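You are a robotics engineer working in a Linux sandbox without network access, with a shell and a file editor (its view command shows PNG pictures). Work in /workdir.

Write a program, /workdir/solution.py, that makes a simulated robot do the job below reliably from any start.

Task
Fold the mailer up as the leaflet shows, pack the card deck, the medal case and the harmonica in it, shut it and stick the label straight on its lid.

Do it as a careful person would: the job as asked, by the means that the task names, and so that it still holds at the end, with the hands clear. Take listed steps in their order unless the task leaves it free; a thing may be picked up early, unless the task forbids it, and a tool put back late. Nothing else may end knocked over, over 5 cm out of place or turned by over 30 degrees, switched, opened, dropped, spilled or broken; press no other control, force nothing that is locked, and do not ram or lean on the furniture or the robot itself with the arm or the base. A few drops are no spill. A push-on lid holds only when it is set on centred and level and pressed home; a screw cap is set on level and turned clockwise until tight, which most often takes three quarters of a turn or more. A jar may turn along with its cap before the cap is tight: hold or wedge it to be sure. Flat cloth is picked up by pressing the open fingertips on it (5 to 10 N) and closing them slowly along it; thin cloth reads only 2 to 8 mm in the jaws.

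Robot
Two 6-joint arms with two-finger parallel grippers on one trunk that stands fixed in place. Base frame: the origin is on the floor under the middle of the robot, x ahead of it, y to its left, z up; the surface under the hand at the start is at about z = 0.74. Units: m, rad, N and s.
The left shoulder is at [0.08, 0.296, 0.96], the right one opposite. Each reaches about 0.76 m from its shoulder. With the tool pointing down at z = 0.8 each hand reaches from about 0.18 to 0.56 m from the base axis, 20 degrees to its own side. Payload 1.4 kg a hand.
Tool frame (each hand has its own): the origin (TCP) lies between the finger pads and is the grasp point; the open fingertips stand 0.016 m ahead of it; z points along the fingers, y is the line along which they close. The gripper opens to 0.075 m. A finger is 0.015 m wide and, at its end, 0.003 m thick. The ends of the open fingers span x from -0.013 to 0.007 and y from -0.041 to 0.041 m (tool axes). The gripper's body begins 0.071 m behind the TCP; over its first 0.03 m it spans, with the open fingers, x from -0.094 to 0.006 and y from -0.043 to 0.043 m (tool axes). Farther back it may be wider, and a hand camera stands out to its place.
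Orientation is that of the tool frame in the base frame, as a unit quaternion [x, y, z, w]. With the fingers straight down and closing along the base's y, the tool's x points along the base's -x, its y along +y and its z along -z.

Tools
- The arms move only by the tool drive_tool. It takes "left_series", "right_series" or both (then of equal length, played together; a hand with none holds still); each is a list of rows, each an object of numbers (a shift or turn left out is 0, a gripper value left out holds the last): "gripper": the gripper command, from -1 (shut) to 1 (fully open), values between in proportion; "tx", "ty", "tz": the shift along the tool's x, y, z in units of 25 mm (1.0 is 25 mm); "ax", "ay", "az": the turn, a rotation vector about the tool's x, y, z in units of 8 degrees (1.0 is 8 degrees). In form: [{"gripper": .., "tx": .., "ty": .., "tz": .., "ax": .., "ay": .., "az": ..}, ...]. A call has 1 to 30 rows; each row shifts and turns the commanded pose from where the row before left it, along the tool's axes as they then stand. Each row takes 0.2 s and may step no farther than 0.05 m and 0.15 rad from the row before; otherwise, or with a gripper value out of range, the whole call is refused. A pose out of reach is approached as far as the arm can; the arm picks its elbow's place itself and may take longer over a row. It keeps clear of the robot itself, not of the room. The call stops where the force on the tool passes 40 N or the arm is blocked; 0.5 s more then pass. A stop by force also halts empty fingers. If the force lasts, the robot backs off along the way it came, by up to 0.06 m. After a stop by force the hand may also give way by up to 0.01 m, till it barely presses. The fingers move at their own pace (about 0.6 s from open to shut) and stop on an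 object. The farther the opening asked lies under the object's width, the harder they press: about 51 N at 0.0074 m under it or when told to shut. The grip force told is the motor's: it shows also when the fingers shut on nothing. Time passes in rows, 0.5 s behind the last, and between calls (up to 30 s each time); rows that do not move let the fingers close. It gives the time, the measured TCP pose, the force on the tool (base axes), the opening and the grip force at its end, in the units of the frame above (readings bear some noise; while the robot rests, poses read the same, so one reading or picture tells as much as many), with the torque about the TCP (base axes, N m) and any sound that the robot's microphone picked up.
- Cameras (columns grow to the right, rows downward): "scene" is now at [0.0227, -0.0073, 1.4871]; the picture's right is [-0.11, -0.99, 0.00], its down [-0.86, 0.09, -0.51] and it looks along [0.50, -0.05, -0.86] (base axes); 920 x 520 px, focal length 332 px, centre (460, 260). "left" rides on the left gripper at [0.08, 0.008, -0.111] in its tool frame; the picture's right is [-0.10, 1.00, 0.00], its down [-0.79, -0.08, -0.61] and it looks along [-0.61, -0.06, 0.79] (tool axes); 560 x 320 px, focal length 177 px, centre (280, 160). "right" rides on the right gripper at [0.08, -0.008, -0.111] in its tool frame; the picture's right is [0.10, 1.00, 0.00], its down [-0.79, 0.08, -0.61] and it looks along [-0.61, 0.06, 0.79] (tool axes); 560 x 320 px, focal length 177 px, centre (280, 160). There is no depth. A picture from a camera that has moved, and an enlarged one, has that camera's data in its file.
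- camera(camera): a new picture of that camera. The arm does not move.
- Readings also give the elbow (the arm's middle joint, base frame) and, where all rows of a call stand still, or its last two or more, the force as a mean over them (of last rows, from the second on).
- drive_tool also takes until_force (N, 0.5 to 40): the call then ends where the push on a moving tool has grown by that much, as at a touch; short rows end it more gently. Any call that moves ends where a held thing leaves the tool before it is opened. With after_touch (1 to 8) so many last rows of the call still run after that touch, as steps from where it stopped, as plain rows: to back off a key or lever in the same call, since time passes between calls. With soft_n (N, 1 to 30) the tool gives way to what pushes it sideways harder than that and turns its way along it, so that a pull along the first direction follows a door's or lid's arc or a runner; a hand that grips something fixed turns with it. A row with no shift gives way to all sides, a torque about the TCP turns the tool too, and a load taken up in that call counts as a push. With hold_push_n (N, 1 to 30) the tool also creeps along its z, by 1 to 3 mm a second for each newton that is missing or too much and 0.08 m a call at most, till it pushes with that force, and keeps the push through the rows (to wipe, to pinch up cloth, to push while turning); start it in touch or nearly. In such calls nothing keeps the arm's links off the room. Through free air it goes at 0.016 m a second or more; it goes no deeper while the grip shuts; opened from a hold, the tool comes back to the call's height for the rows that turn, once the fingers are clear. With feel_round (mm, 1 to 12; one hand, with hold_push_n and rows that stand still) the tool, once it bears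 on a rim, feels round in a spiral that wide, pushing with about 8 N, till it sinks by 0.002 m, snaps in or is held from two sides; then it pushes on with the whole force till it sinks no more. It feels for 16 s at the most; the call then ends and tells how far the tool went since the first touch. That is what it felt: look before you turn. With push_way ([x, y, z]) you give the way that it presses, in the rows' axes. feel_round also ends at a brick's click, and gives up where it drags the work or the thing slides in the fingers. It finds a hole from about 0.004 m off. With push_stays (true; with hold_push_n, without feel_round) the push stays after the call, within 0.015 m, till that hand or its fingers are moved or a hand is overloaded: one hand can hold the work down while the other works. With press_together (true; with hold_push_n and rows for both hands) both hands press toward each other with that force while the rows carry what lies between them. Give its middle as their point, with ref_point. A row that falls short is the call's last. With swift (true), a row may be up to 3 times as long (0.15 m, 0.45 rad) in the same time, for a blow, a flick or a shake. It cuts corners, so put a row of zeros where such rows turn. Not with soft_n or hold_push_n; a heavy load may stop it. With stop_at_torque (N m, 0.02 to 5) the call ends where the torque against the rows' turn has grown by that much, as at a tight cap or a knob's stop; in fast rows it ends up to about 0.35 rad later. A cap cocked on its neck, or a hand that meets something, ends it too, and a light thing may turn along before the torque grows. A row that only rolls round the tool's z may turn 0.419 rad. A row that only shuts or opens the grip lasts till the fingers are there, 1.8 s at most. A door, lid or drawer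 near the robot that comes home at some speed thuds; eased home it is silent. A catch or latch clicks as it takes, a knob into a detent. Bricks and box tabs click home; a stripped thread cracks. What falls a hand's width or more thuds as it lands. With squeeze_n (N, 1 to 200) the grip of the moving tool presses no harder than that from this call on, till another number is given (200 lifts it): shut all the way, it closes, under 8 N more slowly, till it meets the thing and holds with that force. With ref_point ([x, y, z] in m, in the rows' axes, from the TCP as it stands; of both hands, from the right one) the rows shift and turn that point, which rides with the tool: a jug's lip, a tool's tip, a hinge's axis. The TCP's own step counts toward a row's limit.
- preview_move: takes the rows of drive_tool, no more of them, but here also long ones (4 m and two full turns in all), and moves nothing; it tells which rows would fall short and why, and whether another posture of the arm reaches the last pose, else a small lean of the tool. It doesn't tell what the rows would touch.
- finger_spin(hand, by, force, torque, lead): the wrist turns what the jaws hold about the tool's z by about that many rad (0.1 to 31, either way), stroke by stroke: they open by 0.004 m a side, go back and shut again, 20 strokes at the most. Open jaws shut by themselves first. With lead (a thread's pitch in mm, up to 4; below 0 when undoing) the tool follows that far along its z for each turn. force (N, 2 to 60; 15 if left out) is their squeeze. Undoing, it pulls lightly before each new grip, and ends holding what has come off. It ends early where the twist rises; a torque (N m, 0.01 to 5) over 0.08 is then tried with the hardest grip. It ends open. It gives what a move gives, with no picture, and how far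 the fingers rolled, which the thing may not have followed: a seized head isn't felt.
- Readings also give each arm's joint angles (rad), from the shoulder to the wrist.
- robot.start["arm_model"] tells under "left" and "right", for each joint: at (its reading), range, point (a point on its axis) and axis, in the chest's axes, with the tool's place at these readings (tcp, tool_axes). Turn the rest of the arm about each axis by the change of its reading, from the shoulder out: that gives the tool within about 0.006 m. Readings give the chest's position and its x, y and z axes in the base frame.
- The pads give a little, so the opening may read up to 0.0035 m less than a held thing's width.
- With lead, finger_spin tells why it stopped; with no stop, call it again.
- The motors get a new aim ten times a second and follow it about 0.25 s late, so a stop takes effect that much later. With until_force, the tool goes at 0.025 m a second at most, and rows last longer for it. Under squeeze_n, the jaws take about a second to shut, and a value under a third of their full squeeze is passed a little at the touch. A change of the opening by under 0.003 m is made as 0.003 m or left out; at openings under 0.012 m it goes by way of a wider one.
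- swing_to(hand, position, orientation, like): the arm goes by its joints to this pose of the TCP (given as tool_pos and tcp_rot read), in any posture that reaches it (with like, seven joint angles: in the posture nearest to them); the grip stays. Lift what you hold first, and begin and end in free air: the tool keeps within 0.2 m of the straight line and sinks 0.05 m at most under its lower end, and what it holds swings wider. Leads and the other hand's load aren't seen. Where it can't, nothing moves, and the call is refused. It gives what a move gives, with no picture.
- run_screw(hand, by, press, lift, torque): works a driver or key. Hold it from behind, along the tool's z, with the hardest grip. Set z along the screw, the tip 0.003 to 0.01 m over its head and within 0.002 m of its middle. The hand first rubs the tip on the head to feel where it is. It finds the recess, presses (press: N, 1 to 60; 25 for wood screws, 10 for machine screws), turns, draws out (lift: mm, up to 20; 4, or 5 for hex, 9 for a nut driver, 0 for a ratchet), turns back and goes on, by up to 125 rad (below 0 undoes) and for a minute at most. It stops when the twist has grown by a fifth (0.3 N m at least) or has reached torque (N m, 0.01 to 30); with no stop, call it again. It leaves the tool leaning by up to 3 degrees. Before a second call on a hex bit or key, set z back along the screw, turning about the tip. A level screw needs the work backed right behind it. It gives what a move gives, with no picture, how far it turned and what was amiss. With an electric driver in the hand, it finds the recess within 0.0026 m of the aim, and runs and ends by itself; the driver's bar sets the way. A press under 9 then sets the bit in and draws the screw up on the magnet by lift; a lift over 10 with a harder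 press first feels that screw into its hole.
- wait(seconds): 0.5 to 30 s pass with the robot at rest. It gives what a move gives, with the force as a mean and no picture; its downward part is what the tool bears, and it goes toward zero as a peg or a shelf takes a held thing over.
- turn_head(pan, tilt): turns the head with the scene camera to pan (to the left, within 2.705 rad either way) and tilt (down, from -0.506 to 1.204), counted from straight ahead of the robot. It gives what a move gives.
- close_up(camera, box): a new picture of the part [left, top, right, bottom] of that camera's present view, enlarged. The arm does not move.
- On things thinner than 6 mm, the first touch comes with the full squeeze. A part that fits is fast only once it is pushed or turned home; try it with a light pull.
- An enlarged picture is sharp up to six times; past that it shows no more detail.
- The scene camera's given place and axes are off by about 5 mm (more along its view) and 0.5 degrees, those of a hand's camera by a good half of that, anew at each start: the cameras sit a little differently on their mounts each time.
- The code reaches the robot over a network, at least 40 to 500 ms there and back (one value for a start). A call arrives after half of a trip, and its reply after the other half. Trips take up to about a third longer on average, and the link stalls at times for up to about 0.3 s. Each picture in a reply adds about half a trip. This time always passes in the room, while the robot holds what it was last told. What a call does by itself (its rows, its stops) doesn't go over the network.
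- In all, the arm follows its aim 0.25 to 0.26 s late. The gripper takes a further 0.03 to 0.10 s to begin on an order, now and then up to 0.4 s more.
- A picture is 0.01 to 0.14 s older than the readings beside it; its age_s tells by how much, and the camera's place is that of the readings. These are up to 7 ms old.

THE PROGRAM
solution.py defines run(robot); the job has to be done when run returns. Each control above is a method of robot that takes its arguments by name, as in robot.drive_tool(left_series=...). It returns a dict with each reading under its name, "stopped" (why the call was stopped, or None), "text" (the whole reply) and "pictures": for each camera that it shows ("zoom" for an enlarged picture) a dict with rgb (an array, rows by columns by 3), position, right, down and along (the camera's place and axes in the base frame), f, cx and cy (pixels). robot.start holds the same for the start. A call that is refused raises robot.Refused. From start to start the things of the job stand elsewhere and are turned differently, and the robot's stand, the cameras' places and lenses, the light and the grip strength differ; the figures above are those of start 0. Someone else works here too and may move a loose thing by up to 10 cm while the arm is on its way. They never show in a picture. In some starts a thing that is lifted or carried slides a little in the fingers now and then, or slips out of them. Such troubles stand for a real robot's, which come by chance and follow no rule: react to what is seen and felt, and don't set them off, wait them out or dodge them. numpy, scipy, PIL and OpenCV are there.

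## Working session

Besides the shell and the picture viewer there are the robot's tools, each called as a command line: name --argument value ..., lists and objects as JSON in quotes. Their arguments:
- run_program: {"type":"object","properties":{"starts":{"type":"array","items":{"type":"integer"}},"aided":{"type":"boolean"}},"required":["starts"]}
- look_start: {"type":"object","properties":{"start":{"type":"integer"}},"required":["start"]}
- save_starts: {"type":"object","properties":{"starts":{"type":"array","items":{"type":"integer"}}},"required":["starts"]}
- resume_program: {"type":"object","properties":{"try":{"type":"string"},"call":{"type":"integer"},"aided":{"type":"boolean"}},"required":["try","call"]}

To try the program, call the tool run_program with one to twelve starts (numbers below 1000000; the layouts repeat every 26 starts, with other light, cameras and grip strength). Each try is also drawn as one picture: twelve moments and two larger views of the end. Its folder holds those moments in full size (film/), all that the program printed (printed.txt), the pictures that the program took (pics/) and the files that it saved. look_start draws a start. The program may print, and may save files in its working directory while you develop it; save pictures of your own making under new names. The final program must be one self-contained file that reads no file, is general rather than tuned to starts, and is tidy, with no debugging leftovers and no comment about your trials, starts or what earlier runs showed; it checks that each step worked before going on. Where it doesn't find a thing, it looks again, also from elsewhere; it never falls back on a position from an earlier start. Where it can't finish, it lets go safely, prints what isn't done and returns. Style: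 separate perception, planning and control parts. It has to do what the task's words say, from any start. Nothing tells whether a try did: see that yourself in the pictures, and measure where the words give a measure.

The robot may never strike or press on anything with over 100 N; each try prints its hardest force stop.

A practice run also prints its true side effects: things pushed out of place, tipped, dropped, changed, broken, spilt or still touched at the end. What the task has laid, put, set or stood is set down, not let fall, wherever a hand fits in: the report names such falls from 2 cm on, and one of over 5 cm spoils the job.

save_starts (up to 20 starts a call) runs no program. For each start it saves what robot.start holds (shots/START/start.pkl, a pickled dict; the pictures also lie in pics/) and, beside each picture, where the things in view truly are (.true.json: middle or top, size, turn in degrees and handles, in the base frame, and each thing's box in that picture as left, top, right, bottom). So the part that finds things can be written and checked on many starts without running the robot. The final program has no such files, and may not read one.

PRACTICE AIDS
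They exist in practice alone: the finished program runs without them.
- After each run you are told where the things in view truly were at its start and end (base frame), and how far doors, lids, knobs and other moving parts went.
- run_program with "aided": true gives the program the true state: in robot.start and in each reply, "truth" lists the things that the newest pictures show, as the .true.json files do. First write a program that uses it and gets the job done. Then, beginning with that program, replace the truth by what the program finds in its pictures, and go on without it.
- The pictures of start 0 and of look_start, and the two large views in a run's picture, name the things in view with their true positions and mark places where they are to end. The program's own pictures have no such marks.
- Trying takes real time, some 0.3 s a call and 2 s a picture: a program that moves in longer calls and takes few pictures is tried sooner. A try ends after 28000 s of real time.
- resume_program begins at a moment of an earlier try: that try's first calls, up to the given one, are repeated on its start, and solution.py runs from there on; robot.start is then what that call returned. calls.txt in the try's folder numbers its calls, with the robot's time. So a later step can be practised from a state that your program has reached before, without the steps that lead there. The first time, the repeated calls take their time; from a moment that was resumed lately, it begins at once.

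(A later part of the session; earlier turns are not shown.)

```bash
cd /workdir && sed -n 180,205p runs/085_start10/log.txt | cut -c1-190; echo ...; sed -n 244,253p runs/085_start10/log.txt | cut -c1-190; echo ...; sed -n 345,400p runs/085_start10/log.txt | cut -c1-220
```

```text
   300 lock_side r at(95 -34 165) miss(-0 -0 1) F(0 -0 1) w36
  SNAP 301 BW=85 TF=4 LLW=6 RFE=86(90) RBE=83(90) RWT=84(94)
   PROBE rest 93.7 True
   302 let_go l at(-57 -58 60) miss(-0 -1 -1) F(-0 -0 -1) w30
   303 let_go l at(-91 -60 96) miss(-0 0 0) F(-1 -0 1) w30
CHECKPOINT 7 303 pics 74 t 776 cpu 52
== 7 fold the left side
   304 let_go l at(-91 -59 96) miss(0 -0 -0) F(-1 -0 1) w44
   TEXT 305 left hand out of reach, approached as far as the arm can: row 2 (row 2: joint 6 at its end (1 is at the shoulder); short by 0.006 m and 0.0 rad)
   REFUSED 305 swing_to it found no way there; nothing moved
  SETBACK 306 the left hand does not get there < let_go send halt
   307 let_go r at(95 -33 166) miss(-0 -1 -0) F(0 -0 1) w51
   308 let_go r at(88 -66 204) miss(1 1 -1) F(0 0 1) w51
   309 let_go l at(-88 -60 95) miss(-1 1 1) F(-0 -0 0) w60
   TEXT 310 left hand out of reach, approached as far as the arm can: row 1 (row 1: joint 6 at its end (1 is at the shoulder); short by 0.006 m and 0.0 rad)
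   REFUSED 310 swing_to it found no way there; nothing moved
  SETBACK 311 the left hand does not get there < let_go send halt
   312 let_go l at(-90 -59 100) miss(-1 -0 0) F(-0 -0 0) w74
   TEXT 313 left hand out of reach, approached as far as the arm can: row 2 (row 2: joint 6 at its end (1 is at the shoulder); short by 0.012 m and 0.017 rad)
   REFUSED 313 swing_to it found no way there; nothing moved
  SETBACK 314 the left hand does not get there < let_go send halt
  LOOK 316 0.408 0.165 -99.7 e+5,-6,+0.3 w0.04 FW=89(88) BW=86(88) TF=4(0)
   319 pinch r at(54 -59 62) miss(1 -1 -2) F(-1 0 -1) w3
   320 slide_box r at(221 -7 62) miss(3 1 -2) F(1 0 0) w3
   321 hold_box_at r at(55 -63 60) miss(0 2 1) F(1 -0 -13) w3
  LOOK 322 0.421 0.005 -89.5 e+6,-5,+0.5 w0.04 FW=89(89) RFE=86(90) RBE=83(90) RWT=84(94)
...
  LOOK 381 0.420 0.000 -94.7 e+6,-5,+0.3 w0.04 LFE=86(90) LBE=83(90) LWT=85(90) LIW=85(90)
  plan_transfer  card deck left m4 to (0.43 -0.00)
  plan_transfer  card deck left m4 to (0.43 -0.00)
  find_item  card deck (0.23 0.46) 86 s0.73
   TEXT 386 left hand out of reach, approached as far as the arm can: row 3 (row 3: the arm would meet the robot's body; short by 0.004 m and 0.0 rad)
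   REFUSED 386 swing_to it found no way there; nothing moved
  SETBACK 387 the left hand does not get there < send halt
   388 let_go l at(-444 -223 32) miss(0 0 0) F(1 -0 3) w75
   389 let_go l at(-415 -222 74) miss(0 -0 -1) F(1 -0 2) w75
  LOOK 394 0.419 0.000 -94.7 e+5,-4,+0.3 w0.05 LID=2 LWT=85(90) RFE=86(90) RLW=3(-0) RWT=85(94)
...
   515 tuck_in l at(-136 -50 95) miss(-0 0 1) F(-1 -0 1) w0
   516 press_lid r at(9 -19 69) miss(-9 -4 7) F(-1 -1 -6) w70
   518 release r at(31 -19 102) miss(-1 -1 1) F(-0 -0 0) w70
   519 let_go r at(31 -18 101) miss(-1 -0 1) F(0 -0 0) w75
   520 let_go r at(57 -19 144) miss(1 0 0) F(0 -0 1) w75
  LOOK 523 0.429 -0.000 -95.0 e+6,-5,-0.0 w0.03 LID=91 TF=86 LFE=86(90) RFE=83(90) RWT=85(94)
CHECKPOINT 10 523 pics 112 t 1335 cpu 84
== 10 stick the label on
  label_on_lid 523 (False, {'centre': [0.448, -0.198, 0.815], 'yaw': -107.0, 'tilt': 0, 'foot_top_z': [0.814, 0.816]})
  plan_label  (-30, -1) 36 36 (0.44 0.04 -65.00)
  plan_pokes  left m21
  plan_pokes  right m12
   529 shift_shut_box l at(-146 -52 60) miss(1 0 -0) F(0 -0 0) w0
   529 shift_shut_box r at(63 67 59) miss(-1 0 1) F(1 -0 1) w0
   530 let_go l at(-122 0 60) miss(1 0 -0) F(-0 0 0) w15
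   531 let_go l at(-167 -3 79) miss(-1 -1 -0) F(-2 -0 1) w15
   532 let_go r at(121 -1 58) miss(-0 1 1) F(0 -0 0) w15
   533 let_go r at(136 -22 101) miss(-1 0 1) F(0 -0 1) w15
  LOOK 536 0.439 0.038 -73.2 e+7,-8,+0.8 w0.03 TF=85(88) LOW=94(90) RFE=84(90)
  plan_pokes  left m30
   540 take_label r at(220 -77 83) miss(-1 -1 -3) F(-1 -0 -0) w0
   541 take_label r at(210 -91 160) miss(-0 -0 0) F(-1 -1 0) w0
   544 stick_label r at(20 -32 84) miss(0 0 2) F(-0 -1 1) w0
   547 press l at(7 29 68) miss(3 -1 6) F(1 -0 -6) w0
   548 stick_label r at(20 -66 122) miss(-0 0 2) F(-0 -1 1) w12
   549 release l at(-12 38 100) miss(-0 -0 2) F(-0 0 2) w0
  label_on_lid 551 (False, {'centre': [0.448, -0.198, 0.815], 'yaw': -107.0, 'tilt': 0, 'foot_top_z': [0.814, 0.816]})
  SETBACK 552 the label is not on the lid < _run_code <module> stick_label
  LOOK 556 0.450 0.028 -68.5 e+6,-7,+0.5 w0.03 LID=91 LOW=94(90)
  LOOK 557 0.449 0.028 -68.6 e+5,-7,+0.4 w0.03 LID=91
  LOOK 558 0.449 0.028 -68.9 e+5,-7,+0.1 w0.02 LID=92
  LOOK 559 0.448 0.028 -68.6 e+4,-7,+0.4 w0.02 LID=94
  label_on_lid 559 (False, {'centre': [0.448, -0.198, 0.815], 'yaw': -107.0, 'tilt': 0, 'foot_top_z': [0.814, 0.816]})
  plan_label  (-30, -1) 36 28 (0.45 0.03 -68.59)
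  plan_pokes  left m31
   564 take_label r at(200 -98 83) miss(-0 -2 -2) F(-1 -0 0) w0
   565 take_label r at(190 -112 161) miss(-1 -1 -0) F(-1 -1 0) w0
   568 stick_label r at(20 -32 86) miss(-0 1 -0) F(-0 0 0) w0
   571 press l at(7 28 69) miss(3 -0 5) F(0 -0 -6) w0
   572 stick_label r at(20 -67 123) miss(0 1 1) F(-0 -1 0) w12
   573 release l at(-12 39 101) miss(0 0 1) F(-1 0 2) w0
  label_on_lid 575 ('[ 1.5 -5. ] 0.0', {'centre': [0.446, 0.011, 0.814], 'yaw': -69.0, 'tilt': 1, 'foot_top_z': [0.813, 0.815]})
CHECKPOINT 11 576 pics 124 t 1454 cpu 90
== 11 press the label down
  label_on_lid 576 ('[ 1.5 -5. ] 0.0', {'centre': [0.446, 0.011, 0.814], 'yaw': -69.0, 'tilt': 1, 'foot_top_z': [0.813, 0.815]})
  plan_pokes  right m41
   585 press_label r at(46 -42 86) miss(-1 1 -1) F(0 -0 1) w0
   586 release r at(52 -57 123) miss(-2 2 1) F(-0 -0 2) w0
CHECKPOINT 12 587 pics 125 t 1499 cpu 91
```

```bash
cd /workdir && sed -n 250,262p runs/085_start3/log.txt | cut -c1-190; sed -n 275,296p runs/085_start3/log.txt | cut -c1-190; echo; sed -n 212,222p runs/085_start19/log.txt | cut -c1-190; sed -n 234,250p runs/085_start19/log.txt | cut -c1-190; sed -n 355,368p runs/085_start19/calls.txt | cut -c1-250
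```

```text
  move_item 377 medal case 
   390 let_go l at(-2 10 114) miss(0 0 1) F(0 1 -1) w75
   391 let_go l at(-2 -20 154) miss(1 1 1) F(-0 -0 1) w75
  LOOK 393 0.417 -0.001 -94.6 e+3,-8,-0.6 w0.05 LID=1 LFE=83(90) RFE=85(90) RIW=92(86)
  plan_transfer  harmonica right m-27 to (0.43 -0.00)
  plan_transfer  harmonica right m-27 to (0.24 -0.46)
  plan_pokes  right m32
   396 press r at(452 -120 14) miss(1 2 1) F(1 0 -5) w0
   397 draw_item r at(323 -11 13) miss(8 -2 2) F(-1 0 -2) w0
   398 release r at(320 -25 51) miss(-1 1 0) F(-1 -1 3) w0
  find_item  harmonica (0.37 -0.33) 13 s0.90
  find_item  harmonica (0.37 -0.33) 11 s0.81
  draw_item 393 harmonica 
  LOOK 424 0.418 -0.001 -94.6 e+4,-8,-0.6 w0.05 LID=0
  LOOK 425 0.419 -0.001 -94.7 e+5,-8,-0.7 w0.05 LID=0
  find_item  harmonica (0.38 -0.34) 173 s0.90
  find_item  harmonica (0.38 -0.34) 172 s0.81
  plan_transfer  harmonica right m19 to (0.43 -0.00)
  plan_transfer  harmonica right m19 to (0.43 -0.00)
  find_item  harmonica (0.38 -0.34) 173 s0.87
   432 pick_up r at(337 -11 11) miss(1 1 0) F(0 1 -3) w75
   433 grip r at(338 -12 9) miss(1 2 2) F(-0 0 -0) w27
   434 set_down r at(337 -14 39) miss(1 2 1) F(-0 -0 2) w27
   437 set_down r at(1 5 59) miss(-1 4 3) F(-0 1 -1) w27
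   438 set_down r at(2 4 46) miss(-3 5 5) F(-0 0 -2) w27
   439 set_down r at(0 9 117) miss(-1 -0 1) F(0 -0 1) w39
  move_item 427 harmonica 
   440 let_go r at(0 10 116) miss(0 -0 1) F(0 -1 1) w54
   441 let_go r at(17 -7 160) miss(-0 0 1) F(1 -1 2) w54
  LOOK 443 0.419 -0.001 -94.7 e+5,-8,-0.7 w0.06 LID=-0 RIW=92(86)
CHECKPOINT 9 443 pics 105 t 1098 cpu 78
== 9 shut the lid
   448 pinch l at(-131 60 146) miss(-1 1 -0) F(0 0 0) w2
   448 pinch r at(132 60 145) miss(-0 1 1) F(-1 0 -1) w2
   449 bend_wings l at(-132 60 145) miss(-0 1 1) F(0 0 -3) w2

   341 let_go l at(-94 -67 205) miss(-0 0 -1) F(-0 -0 0) w51
   342 let_go r at(93 -62 92) miss(0 -1 -1) F(0 -0 1) w46
   343 let_go r at(127 -64 129) miss(-0 0 -0) F(1 -0 2) w46
  LOOK 346 0.421 -0.000 -90.7 e-1,-1,+0.3 w0.12 FW=89 BW=88 LFE=78(90) LWT=87(90) RFE=85(90) RWT=86(92)
   349 pinch l at(-55 -61 59) miss(-0 1 1) F(0 0 -0) w2
   350 slide_box l at(-61 -54 60) miss(1 1 1) F(0 0 -0) w2
   351 let_go l at(-57 -63 60) miss(1 0 0) F(1 1 -1) w29
   352 let_go l at(-90 -65 97) miss(0 1 -0) F(-1 -1 2) w29
  LOOK 353 0.421 0.001 -94.7 e-1,-2,+0.3 w0.05 LFE=78(90) LBE=82(90) LWT=87(90)
  plan_transfer  card deck left m1 to (0.43 0.00)
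  plan_transfer  card deck left m20 to (0.32 0.34)
  LOOK 374 0.421 0.001 -94.7 e-1,-2,+0.3 w0.04 LID=1 LFE=79(90) RFE=85(90)
  LOOK 375 0.421 0.001 -94.7 e-1,-2,+0.3 w0.04 LID=1 LFE=79(90) RFE=86(90)
  find_item  card deck (0.31 0.35) 49 s0.72
  find_item  card deck (0.31 0.35) 50 s0.93
  plan_transfer  card deck left m-2 to (0.43 -0.00)
  plan_transfer  card deck left m20 to (0.32 0.34)
  find_item  card deck (0.31 0.35) 50 s0.89
   382 pick_up l at(-338 -137 9) miss(0 2 -0) F(0 -0 -1) w75
   383 grip l at(-337 -138 7) miss(-1 2 1) F(-0 -0 -0) w56
   384 set_down l at(-338 -140 36) miss(1 2 1) F(-0 0 3) w56
   387 set_down l at(-329 -129 16) miss(-1 1 2) F(-0 -0 1) w56
   388 set_down l at(-329 -129 7) miss(-1 1 2) F(0 -0 -2) w56
   389 set_down l at(-329 -128 42) miss(-1 0 1) F(-0 0 2) w68
  move_item 377 card deck 
  plan_transfer  card deck left m1 to (0.43 -0.00)
  find_item  card deck (0.32 0.34) 51 s0.83
   393 pick_up l at(-329 -131 12) miss(0 1 -0) F(-1 1 -2) w75
355 985.2 s swing_to
356 985.5 s camera
357 987.8 s drive_tool
358 991.2 s drive_tool
359 992.9 s drive_tool
360 994.0 s drive_tool
361 995.0 s swing_to
362 997.7 s drive_tool
363 998.7 s swing_to
364 999.8 s swing_to
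365 1001.4 s drive_tool
366 1003.3 s drive_tool
367 1005.8 s drive_tool
368 1006.8 s drive_tool
```

```bash
cd /workdir && cat src/e5_layout.py
```

```text
# ======================================================================
# Planning: where things go
# ======================================================================

def outward(arm, points):
    return unit((points - arm.base) * [1, 1, 0])


def poking(arm, points, lean=20):
    """Tool axes in the arm's own plane, leant away from the shoulder."""
    return aimed(leaning(outward(arm, points), lean), -outward(arm, points))


def plan_sightings(room, side, mount, count):
    """Joint angles from which pictures of the flat blank tell most about the arm's errors."""
    arm, random, tries = room.hands[side].arm, np.random.default_rng(0), 2500
    tips = random.uniform([0.24, -0.3, TABLE_Z + 0.14], [0.58, 0.3, TABLE_Z + 0.22], (tries, 3)) + 0.3 * arm.base * EY
    ways = turned(EZ, random.uniform(0, 360, (2, tries))) @ EX
    poses = frame(aimed(leaning(ways[0], random.uniform(0, 60, tries)), ways[1]), tips)
    q, slack = arm.reach(poses)
    low_q, low_slack = arm.reach(frame(poses[:, :3, :3], tips - 0.13 * EZ))
    q, low_q = q[slack > 0.2], low_q[low_slack > 0.1][:200]
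    gaps = room.gaps(side, q, WIDE_OPEN)
    q = q[(np.minimum(*gaps["table"]) > 0.115) & (np.min([np.minimum(*pair) for pair in gaps.values()], 0) > 0.04)]
    cameras, information = arm.true_tool(q) @ mount, []
    for camera in cameras:
        points, _, rates = outline_from(camera[:3, 3], room.mailer)
        x, y, z = place(inverse(camera), points).T
        seen = rates[(np.abs(x) < 1.4 * z) & (y > -0.8 * z) & (y < 0.3 * z) & (points[:, 0] > 0.2)]
        information.append(seen.T @ seen / 0.006 ** 2 * (len(seen) > 60) + np.eye(6))
    white, nudges = whitening(arm, q, mount, np.array(information)), 1e-3 * np.diag(ERROR_SPREAD)
    rates = white @ np.stack([camera_nudges(arm, q, mount, arm.errors + d, cameras) for d in nudges], -1) / 1e-3
    gains = np.swapaxes(rates, 1, 2) @ rates
    tip_rates = np.stack([place(arm.true_tool(low_q, arm.errors + d) - arm.true_tool(low_q), TIP) for d in nudges], -1)
    tip_rates = tip_rates.reshape(-1, len(nudges))
    known, chosen = np.eye(len(nudges)), []
    for _ in range(count):
        best = np.argmin(np.sum(np.linalg.inv(known + gains) * (tip_rates.T @ tip_rates), axis=(1, 2)))
        known = known + gains[best]
        chosen.append(q[best])
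        q, gains = np.delete(q, best, 0), np.delete(gains, best, 0)
    tour = [room.hands[side].aim]
    while chosen:
        tour.append(chosen.pop(np.argmin([np.abs(angles - tour[-1]).max() for angles in chosen])))
    return tour[1:]


def tool_margin(room, side, poses, opening, skip=()):
    """How freely the arm takes these tool poses (m): its reach, and its gaps to all but the table and the other arm."""
    q, slack = room.hands[side].arm.reach(poses.reshape(-1, 4, 4))
    margin = np.minimum(np.minimum(slack * 0.08, 0.02), room.hands[side].from_barred(q))
    live = margin > -0.005
    if live.any():
        gaps = room.gaps(side, q[live], opening, skip=[*skip, "arm"])
        del gaps["table"]
        margin[live] = np.minimum(margin[live], np.min([np.minimum(*pair) for pair in gaps.values()], axis=0))
    return margin.reshape(poses.shape[:-2])


def stand_off(room, side, waypoint, shifts):
    """The waypoint, slack and moved by the first of some shifts that leaves the arm most room."""
    choices = [waypoint.slack(shift) for shift in shifts]
    return choices[np.argmax(np.minimum(tool_margin(room, side, np.array([w.pose for w in choices]), 0), 0.006))]


def fixed_gap(room, points):
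    return np.min([block.distance(points) for name, block in room.blocks.items() if name not in ITEMS], axis=0)


def ear_margin(room, mailer, side):
    """How freely a finger gets behind a side's back ear, once the items are out of the way."""
    bare = Room(room.hands)
    bare.blocks = {name: block for name, block in room.blocks.items() if name not in ITEMS}
    return rate_pokes(bare, side, ear_touches(mailer, side + " back ear")[0], POKE_AXES, [])[2].max(initial=-0.05)


def choose_station(room, wanted, footprint, work, turns, side):
    """The pose nearest to a wanted one with room for the mailer's footprint, for some work and for a side's ear."""
    shifts = np.stack(np.meshgrid(np.arange(-0.06, 0.04, 0.015), np.arange(-0.03, 0.2, 0.015), turns), -1).reshape(-1, 3)
    numbers = wanted.numbers()[:3] + shifts
    poses = level(*numbers.T, wanted.pose[2, 3])
    tips = place(inverse(wanted.pose), [w.target for _, path in work for w in path])
    support = place(poses, np.r_[tips[tips[:, 2] < 0.005], PANELS["base"].corners])
    lack = np.maximum(0.02 - fixed_gap(room, place(poses, footprint)).min(1), 0)
    lack += np.maximum(room.table.outside(support).max(1) + 0.015, 0)
    for hand, path in work:
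        tools = poses[:, None] @ inverse(wanted.pose) @ np.array([w.pose for w in some(path, min(len(path), 5))])
        margin = tool_margin(room, hand, tools, path[0].opening, ["mailer", *ITEMS])
        lack += np.maximum(0.012 - margin.min(1), 0)
    cost = 20 * lack + np.linalg.norm(shifts * [1.5, 1, 0.003], axis=1)
    checked = set()
    while side and (k := np.argmin(cost)) not in checked:
        cost[k] += 20 * max(0.014 - ear_margin(room, wanted.moved(*numbers[k]), side), 0)
        checked.add(k)
    return wanted.moved(*numbers[np.argmin(cost)])


def walls_work(mailer):
    lifted = mailer.folded({"back wall": 35})
    return [("left", flick(mailer, "back wall", 6)), ("left", wing_lift(raising(mailer), "back wall")),
            ("left", wing_lift(rocking(mailer), "front wall")), ("left", wall_overfold(lifted, "back wall")),
            ("right", wall_overfold(lifted.folded({"front wall": 20}), "front wall"))]


def side_work(mailer, side):
    return [(side, flick(mailer, side + " outer wall", 4)), (side, side_roll(mailer, side)),
            (side, side_clasp(rolled(mailer, side, 50, 48, 110), side)), (side, side_closing(mailer, side)),
            (OTHER[side], [wall_pinch(mailer, OTHER[side]).drawn_back(gap) for gap in (0, 0.05)])]


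def plan_stations(room):
    """Where the mailer is to lie for its long walls, each side and its lid; and the ground that this work covers."""
    upright = {"back wall": 88, "front wall": 88}
    sides = spots_on([side + part for side in SIDES for part in ROLL] + ["base"], 0.01)
    swept = np.concatenate([spots_on(PANELS, 0.01)] + [sides @ turned(EZ, turn).T for turn in (-13, -26, -39)])
    stations, covered = {}, []
    for name, wanted, footprint, work in (
            ("walls", Mailer(0.413, 0.002, -51), swept, walls_work),
            ("right", Mailer(0.425, 0, -90).folded({**upright, "back wall": 78}), sides, lambda mailer: side_work(mailer, "right")),
            ("left", Mailer(0.425, 0, -90).folded(upright), sides[sides[:, 0] < 0.1], lambda mailer: side_work(mailer, "left")),
            ("lid", Mailer(0.425, 0, -90).folded(upright), PANELS["base"].corners, lid_work)):
        turns = np.arange(-2, 3) * (5 if name == "lid" else 10)
        stations[name] = station = choose_station(room, wanted, footprint, work(wanted), turns, name in SIDES and name)
        tips = np.array([place(w.pose, TIP) for _, path in work(station) for w in path])
        covered += [place(station.pose, footprint), *(tips[tips[:, 2] < TABLE_Z + 0.03] + 0.03 * way for way in (EX, -EX, EY, -EY))]
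    return stations, np.concatenate(covered)


def plan_label(room, label):
    """A grip on the label, its bends for taking and for laying it, and where the shut box is to stand for that."""
    def best_bend(stroke, bends):
        paths = [sum(stroke(bend), []) for bend in bends]
        poses = np.array([[w.pose for w in path] for path in paths])
        margins = np.minimum(tool_margin(room, "right", poses, 0.01, ["mailer", "feeder", "label", *ITEMS]).min(1), 0.012)
        merits = margins - 0.0002 * np.abs(np.array(bends) - bends[0])
        return merits.max(), bends[np.argmax(merits)]

    plans = []
    for grip in ((-30, -1), (-15, -1), (30, 1), (15, 1), (0, 1)):
        taking = best_bend(lambda bend: label_taking(label, grip, bend), (36, 28, 44, 52))
        for box in (room.mailer, *(room.mailer.moved(*pose) for pose in ((0.43, 0, -90), (0.44, 0, -68), (0.44, 0.04, -65)))):
            laying = best_bend(lambda bend: label_laying(box, grip, bend), (28, 36, 44))
            crowding = max(0.07 - fixed_gap(room, place(box.pose, spots_on(["base"], 0.02))).min(), 0)
            plans.append((taking[0] + laying[0] - 0.004 * (box is not room.mailer) - 0.3 * crowding, grip, taking[1], laying[1], box))
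    return max(plans, key=lambda plan: plan[0])[1:]


def stages_to(mailer, goal):
    """Poses of the mailer, close together, on the straight way to a goal."""
    change = np.r_[goal.x - mailer.x, goal.y - mailer.y, wrap(goal.yaw - mailer.yaw)]
    count = int(np.max(np.abs(change) / [0.015, 0.015, 4])) + 2
    return [mailer.moved(*(mailer.numbers()[:3] + change * share)) for share in np.linspace(0, 1, count)]


def box_grips(sides):
    """Hands and tilts by which the box may be slid, the best first."""
    return [(side, tilt) for tilts in ((HOLD_TILT,), (33,), (20, 5)) for side in sides for tilt in tilts]


def plan_box_grip(room, grips, stages):
    """The first of some grips that will do to take the box through some stages."""
    def margin(grip):
        side, tilt = grip
        path = [wall_pinch(stage, side, tilt=tilt) for stage in stages]
        ends = [w.drawn_back(0.05) for w in (path[0], path[-1])]
        held = ["front wall", "left front ear", "right front ear"]
        return min(tool_margin(room, side, np.array([w.pose for w in path + ends]), 0.03, ["mailer"]).min(),
                   tool_margin(room, side, np.array([path[0].pose, ends[0].pose]), 0.03, held).min() + 0.005, 0.006)

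    return max(grips, key=margin)


def is_near(mailer, goal, distance=0.015, turn=5):
    return np.linalg.norm(mailer.pose[:2, 3] - goal.pose[:2, 3]) < distance and abs(wrap(mailer.yaw - goal.yaw)) < turn


def plan_slide(room, mailer, goal):
    """Poses, close together, by way of which the flat blank slides to a goal clear of things."""
    random, tries, middle = np.random.default_rng(0), 400, np.array([0, 0.052, 0])
    turn = wrap(goal.yaw - mailer.yaw)
    begin, end = (np.tile(np.r_[m.point(*middle)[:2], mailer.yaw], (tries, 1)) for m in (mailer, goal))
    end[:, 2] += turn - 360 * np.sign(turn) * (np.arange(tries) % 4 == 3)
    via = begin + (end - begin) * random.random((tries, 1))
    via[1:, :2] += random.normal(0, 0.07, (tries - 1, 2))
    scale = np.array([1, 1, 0.004])
    legs = [np.linalg.norm((b - a) * scale, axis=1) for a, b in ((begin, via), (via, end))]

    def poses_along(k, counts):
        rows = np.concatenate([np.linspace(begin[k], via[k], counts[0], endpoint=False), np.linspace(via[k], end[k], counts[1])])
        return level(*np.moveaxis(rows, -1, 0), mailer.pose[2, 3]) @ frame(origin=-middle)

    outlines = place(poses_along(slice(None), (10, 11)), OUTLINE[::3])
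    cost = legs[0] + legs[1] + 5 * np.maximum(0.36 - via[:, 0], 0)
    for name, block in room.blocks.items():
        lack = np.maximum(0.03 - block.distance(outlines).min(-1), 0).mean(0)
        cost += lack * (15 if name in ITEMS else 300)
    best = np.argmin(cost)
    poses = poses_along(best, (int(legs[0][best] / 0.02) + 1, int(legs[1][best] / 0.02) + 2))
    return [mailer.moved(*T[:2, 3], yaw_of(T)) for T in poses]


def plan_drag(room, stages):
    """Tracks for two fingertips, far apart on the flat card, that drag it through as many stages as they can."""
    lying = stages[0].lying()
    spots = spots_on(lying, 0.045, 0.014)
    tracks = place(np.array([stage.pose for stage in stages]), spots).swapaxes(0, 1)
    lasts, postures = {}, {}
    for side, hand in room.hands.items():
        axes = poking(hand.arm, tracks)
        poses = frame(axes, tracks - axes @ TIP)
        postures[side] = hand.arm.reach(poses.reshape(-1, 4, 4))[0].reshape(len(spots), -1, 6)
        free = (tool_margin(room, side, poses, 0, ["mailer"]) > 0.015) & (room.table.outside(tracks) < -0.015)
        lasts[side] = np.cumprod(free, axis=1).sum(1) - 1
    last = np.minimum(lasts["left"][:, None], lasts["right"])
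    span = np.linalg.norm(spots[:, None] - spots, axis=-1)
    merit = np.where(last > 0, last / (len(stages) - 1) * np.clip((span - 0.1) / 0.2, 0, 1) ** 2 + 0.1 * span, 0)
    for i, j in zip(*np.unravel_index(np.argsort(-merit, axis=None)[:np.sum(merit > 0)], merit.shape)):
        gaps = (room.gaps("left", postures["left"][i, k], 0, skip=["mailer"], other=(postures["right"][j, k], 0))["arm"]
                for k in some(range(last[i, j] + 1), 4))
        if all(min(pair) > 0.03 for pair in gaps):
            return {"left": tracks[i, :last[i, j] + 1], "right": tracks[j, :last[i, j] + 1]}
    return None


class Ground:
    """A map of how far each spot of the table is from some points."""

    STEP, CORNER = 0.005, np.array([-0.2, -1.0])

    def __init__(self, points):
        free = np.ones((300, 400), np.uint8)
        free[self.cells(points)] = 0
        self.map = cv2.distanceTransform(free, cv2.DIST_L2, 5) * self.STEP

    def cells(self, points):
        return tuple(np.moveaxis(np.clip((points[..., :2] - self.CORNER) / self.STEP, 0, [299, 399]).astype(int), -1, 0))

    def gap(self, poses, size):
        """How far an item of this size at these poses is from the points."""
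        body = np.array([(x, y, 0) for x in np.linspace(-0.5, 0.5, 5) for y in (-0.5, 0, 0.5)]) * size
        return self.map[self.cells(place(poses, body))].min(-1)


def ground_under(mailer):
    return Ground(np.concatenate([place(T, spots_on([name], 0.005)) for name, T in mailer.frames().items()]))


STEEP = 36


def grasps_of(item, tilts=(-30, -15, 0, 12, 24, STEEP, 48)):
    """Tool poses, in an item's frame, that take it across its width; a steep tilt is what fits into the box."""
    poses = []
    for flip in (0, 180):
        for tilt in tilts:
            axes = aimed(-EZ, turned(EZ, flip) @ EX) @ turned(EY, -tilt)
            lowest = (axes @ (TIP_CORNERS - PAD).T)[2].min()
            poses.append(frame(axes, EZ * (0.003 - item.size[2] / 2 - lowest) - axes @ PAD))
    return np.array(poses)


def plan_transfer(room, name, places, costs, lift, skip=()):
    """The hand, grasp and place that suit best for moving an item to one of some places; and the margin (m)."""
    item, skip, plans = room.blocks[name], [name, *skip], []
    grasps = grasps_of(item)

    def margins(side, poses, opening, rise):
        return np.min([tool_margin(room, side, frame(origin=up * EZ) @ poses, opening, skip) for up in (0, rise / 2, rise)], 0)

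    for side in SIDES:
        pick = margins(side, item.pose @ grasps, WIDE_OPEN, 0.035)
        usable = np.argsort(-pick)[:max(np.sum(pick > 0), 1)]
        put = margins(side, places[:, None] @ grasps[usable], item.size[1] + 0.012, lift)
        margin = np.minimum(pick[usable], put)
        merit = margin + 0.1 * (pick[usable] + put) - costs[:, None] + 0.005 * -SIGN[side] * item.centre[1]
        k, g = np.unravel_index(np.argmax(merit), merit.shape)
        plans.append((merit[k, g], side, grasps[usable[g]], places[k], margin[k, g]))
    return max(plans, key=lambda plan: plan[0])[1:]


def lies_in(mailer, item):
    return bool(np.all(np.abs(place(inverse(mailer.pose), item.centre)[:2]) < (0.085, 0.055)))


def packing_places(mailer, item, below):
    """Poses for an item on a stack in the box, well back, where wings and tuck pass it; and what speaks against each."""
    yaw, roll = (v.ravel() for v in np.meshgrid(np.arange(0, 360, 15), np.array([0, -1, 1]) * np.degrees(0.007 / item.size[1])))
    height = CARD / 2 + below + item.size[2] / 2 + item.size[1] / 2 * np.abs(np.sin(np.radians(roll)))
    poses = mailer.pose @ frame(turned(EZ, yaw) @ turned(EX, roll), height[:, None] * EZ + 0.01 * EY)
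    reach = item.size[0] / 2 * np.abs(np.sin(np.radians(yaw))) + item.size[1] / 2 * np.abs(np.cos(np.radians(yaw)))
    return poses, 0.0002 * np.abs(roll) + np.maximum(reach - 0.035, 0) * np.interp(below, [0.017, 0.034], [0.1, 0.6])


def parking_places(room, name, ground, poses=None):
    """The best poses on free ground for an item, from which it can be packed, and what speaks against each."""
    item = room.blocks[name]
    if poses is None:
        x, y, turn = (v.ravel() for v in np.meshgrid(np.arange(0.24, 0.67, 0.02), np.arange(-0.62, 0.63, 0.02), (-40, 0, 40, 180)))
        poses = level(x, y, np.degrees(np.arctan2(y - 0.3 * np.sign(y), x - 0.08)) + turn, item.centre[2])
    jaws = place(poses, np.array([(u, v, 0) for u in (-0.05, 0, 0.05) for v in (-0.045, 0.045)]))
    others = np.min([block.distance(jaws).min(1) for other, block in room.blocks.items() if other != name], axis=0)
    lack = np.maximum(0.035 - ground.gap(poses, item.size), 0) + np.maximum(0.025 - others, 0)
    lack += np.maximum(room.table.outside(jaws).max(1) + 0.025, 0)
    costs = lack + 0.02 * np.linalg.norm(poses[:, :2, 3] - item.centre[:2], axis=1) + 0.05 * np.maximum(poses[:, 0, 3] - 0.55, 0)
    best = np.argsort(costs)[:400]
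    poses, steep = poses[best], grasps_of(item, [STEEP])
    margins = [tool_margin(room, side, poses[:, None] @ steep, WIDE_OPEN, [name, *room.mailer.lying()]) for side in SIDES]
    costs = costs[best] + np.maximum(0.015 - np.max(margins, axis=(0, 2)), 0)
    best = np.argsort(costs)[:120]
    return poses[best], costs[best]


def plan_drawing(room, name):
    """A shift that brings an item where it can be grasped."""
    item = room.blocks[name]
    shifts = np.array([length * turned(EZ, way) @ EX for length in np.arange(0.04, 0.17, 0.02) for way in range(0, 360, 15)])
    poses, costs = parking_places(room, name, ground_under(room.mailer), frame(origin=shifts) @ item.pose)
    grasps = poses[:, None] @ grasps_of(item)
    margins = np.max([tool_margin(room, side, grasps, WIDE_OPEN, [name, *room.mailer.lying()]) for side in SIDES], axis=0)
    return poses[np.argmin(0.3 * costs - np.sort(margins)[:, -3:].mean(1)), :3, 3] - item.centre
```

```bash
cd /workdir && for s in 0 8 3 25 21; do echo "== $s"; grep -E "heard|PROBE start|^== [678]|press_top|LOOK.*(RIW|LIW)=(8|9|7|6|5)" runs/085_start$s/log.txt | awk '/== 6/{f=1} /== 8/{f=0} f' | cut -c1-150 | grep -v "press_top [lr] at" | head -24; done; grep -hE "press_lid r" runs/08[2-5]_start*/log.txt | cut -c1-90 | head -40
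```

```text
== 0
== 6 fold the right side
   TEXT 276 heard: click, click
  LOOK 279 0.424 0.121 -98.9 e-4,-1,+0.1 w0.03 RFE=85(90) RBE=83(90) ROW=90(90) RWT=86(88) RIW=85(91)
   PROBE start 88.5
== 7 fold the left side
  LOOK 315 0.421 0.001 -89.7 e-5,+0,+0.3 w0.01 FW=89(89) RFE=85(90) RBE=83(90) RIW=85(90)
  LOOK 324 0.422 0.002 -90.1 e-4,+1,-0.1 w0.01 BW=87 LBE=81(82) RFE=85(90) RIW=85(90)
  LOOK 331 0.422 0.001 -90.0 e-4,+0,-0.0 w0.01 BW=87 LFE=90(90) RFE=85(90) RBE=83(90) RIW=85(90)
  LOOK 339 0.422 0.001 -90.1 e-4,+1,-0.1 w0.01 LOW=0 LWT=1(0) LIW=0(0) RFE=85(90) RBE=83(90) RIW=85(90)
  LOOK 347 0.422 0.001 -90.2 e-4,+1,-0.2 w0.01 LOW=4 LWT=4(7) LIW=4(-0) RFE=85(90) RBE=83(90) RIW=85(90)
  LOOK 356 0.422 0.001 -90.2 e-4,+1,-0.2 w0.01 LOW=49 LWT=48 LIW=10(11) RFE=85(90) RBE=83(90) RIW=85(90)
   TEXT 363 heard: click, click
  LOOK 366 0.423 -0.000 -90.8 e-4,+1,+0.2 w0.00 LBE=83(90) LLW=3(-0) LOW=89(90) LWT=85(90) LIW=87(89) RFE=85(90) RWT=86(89) RIW=85(90)
== 8
== 6 fold the right side
  LOOK 287 0.410 0.059 -99.8 e-4,-5,-0.8 w0.01 ROW=51(51) RWT=52(42) RIW=59(67)
  LOOK 297 0.411 0.059 -99.5 e-4,-6,-0.5 w0.01 RBE=84(90) ROW=90(90) RWT=83(75) RIW=84(105)
   PROBE start 74.7
   TEXT 301 heard: click, click
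== 7 fold the left side
   TEXT 381 heard: click, click
  LOOK 384 0.422 -0.001 -90.8 e-6,-5,-1.8 w0.00 LBE=82(90) LLW=3(0) LOW=89(90) LWT=87(90) LIW=85(89) RWT=83(94)
== 3
== 6 fold the right side
   TEXT 250 heard: click, click
  LOOK 252 0.422 -0.000 -99.6 e+3,-8,-0.6 w0.07 RFE=86(90) RBE=83(90) RLW=3(-0) ROW=90(90) RWT=86(80) RIW=85(99)
   PROBE start 80.4
== 7 fold the left side
  LOOK 327 0.421 0.001 -90.2 e+5,-7,-0.2 w0.04 LLW=5(1) LOW=3 LWT=5(8) LIW=5(-0) RFE=85(90) RBE=84(90) RWT=87(94)
   TEXT 343 heard: click, click
  LOOK 346 0.421 0.001 -90.5 e+4,-8,-0.5 w0.06 LBE=83(90) LLW=4(-1) LOW=89(90) LWT=87(90) LIW=86(89) RFE=85(90) RWT=87(94)
== 25
== 6 fold the right side
  LOOK 251 0.422 0.120 -99.7 e-3,+2,+0.3 w0.01 ROW=51(51) RWT=49(42) RIW=57(66)
  LOOK 262 0.422 0.121 -99.6 e-3,+3,+0.4 w0.01 ROW=51(51) RWT=49(42) RIW=60(69)
  LOOK 273 0.422 0.121 -99.3 e-3,+2,-0.3 w0.01 ROW=51(51) RWT=51(42) RIW=58(70)
  LOOK 283 0.421 0.122 -99.8 e-3,+2,+0.2 w0.02 FW=82(83) BW=81 RFE=88 RBE=80 ROW=51 RWT=47 RIW=65
  LOOK 284 0.421 0.122 -99.9 e-3,+3,+0.1 w0.01 FW=83(83) BW=81 RFE=88 RBE=77 ROW=51 RWT=39 RIW=72
  LOOK 285 0.421 0.122 -99.8 e-3,+3,+0.2 w0.01 FW=83(83) BW=80 RFE=89 RBE=77 ROW=52 RWT=36 RIW=76
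  LOOK 286 0.421 0.121 -99.8 e-3,+2,+0.2 w0.01 FW=83(83) BW=80 RFE=87 RBE=77 ROW=52 RWT=39 RIW=72
  LOOK 295 0.421 0.121 -99.9 e-3,+3,+0.1 w0.01 FW=89(88) RIW=73(70)
   TEXT 302 heard: click, click
  LOOK 305 0.422 0.121 -99.1 e-3,+3,+0.9 w0.02 LID=3(-0) RFE=86(90) RBE=80(90) ROW=91(90) RWT=91(85) RIW=94(94)
   PROBE start 85.1
== 7 fold the left side
  LOOK 341 0.405 0.019 -89.3 e-4,+4,-0.3 w0.01 FW=89(89) LID=3(-0) RFE=86(90) RBE=81(90) RWT=91(94) RIW=94(86)
  LOOK 349 0.407 0.019 -89.6 e-2,+4,-0.6 w0.02 BW=87 LBE=81(81) LLW=4(1) RFE=86(90) RIW=95(86)
  LOOK 356 0.407 0.018 -89.5 e-2,+3,-0.5 w0.01 BW=87 LFE=88(88) RFE=86(90) RBE=81(90) RIW=95(86)
  LOOK 364 0.407 0.018 -89.5 e-2,+4,-0.5 w0.01 LOW=0 LWT=-0(0) LIW=1(-2) RFE=86(90) RBE=81(90) RIW=95(86)
  LOOK 372 0.407 0.018 -89.6 e-2,+4,-0.6 w0.02 LOW=5 LWT=3(5) LIW=3(-0) RFE=86(90) RBE=81(90) RIW=95(86)
  LOOK 381 0.406 0.018 -89.5 e-2,+4,-0.5 w0.01 LOW=48 LWT=49 LIW=9(10) RFE=86(90) RBE=81(90) RIW=95(86)
   TEXT 388 heard: click, click
  LOOK 391 0.408 0.015 -90.7 e-3,+4,+0.3 w0.01 LBE=82(90) LOW=87(90) LWT=87(90) LIW=86(90) RFE=86(90) RIW=95(86)
== 21
== 6 fold the right side
  LOOK 265 0.410 -0.001 -99.7 e+10,-1,+0.3 w0.02 ROW=52(51) RWT=50(43) RIW=62(69)
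   TEXT 272 heard: click, click
  LOOK 275 0.409 0.000 -99.6 e+10,+0,+0.4 w0.02 LID=4(0) RFE=86(90) RBE=83(90) ROW=89(90) RWT=86(88) RIW=86(91)
   PROBE start 88.3
== 7 fold the left side
   TEXT 358 heard: click, click
  LOOK 361 0.423 -0.000 -91.1 e+9,-0,-0.1 w0.04 LBE=83(90) LOW=89(90) LWT=85(91) LIW=86(89) RFE=86(90) RWT=87(94)
   406 press_lid r at(8 -22 68) miss(-8 -3 5) F(-1 -0 -7) w70
   407 press_lid r at(9 -24 68) miss(-9 -3 4) F(-1 -1 -8) w70
   447 press_lid r at(9 -22 69) miss(-9 -3 5) F(-1 -1 -7) w70
   420 press_lid r at(9 -24 68) miss(-9 -1 6) F(-1 -1 -7) w70
   412 press_lid r at(8 -21 78) miss(-8 -5 -5) F(-3 1 -12) w70
   432 press_lid r at(10 -26 69) miss(-10 1 5) F(-2 0 -9) w70
   464 press_lid r at(10 -24 69) miss(-10 -0 6) F(-2 -0 -8) w70
   518 press_lid r at(9 -21 67) miss(-9 -3 8) F(-1 -1 -5) w70
   493 press_lid r at(12 -25 66) miss(-12 1 8) F(-1 -0 -7) w70
   480 press_lid r at(11 -23 69) miss(-11 -1 5) F(-2 -0 -8) w70
   516 press_lid r at(9 -19 69) miss(-9 -4 7) F(-1 -1 -6) w70
   484 press_lid r at(9 -22 69) miss(-9 -3 4) F(-2 -1 -7) w70
   462 press_lid r at(8 -22 67) miss(-8 -1 9) F(-0 -1 -5) w70
   521 press_lid r at(9 -21 68) miss(-9 -2 7) F(-1 -1 -6) w70
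   480 press_lid r at(10 -22 67) miss(-10 -2 6) F(-1 -1 -7) w70
   504 press_lid r at(9 -24 68) miss(-9 -0 5) F(-1 -0 -8) w70
   496 press_lid r at(11 -25 66) miss(-11 -1 7) F(-1 -1 -7) w70
   474 press_lid r at(10 -23 68) miss(-10 -2 5) F(-1 -1 -7) w70
   498 press_lid r at(12 -24 67) miss(-12 1 7) F(-1 -1 -7) w70
```

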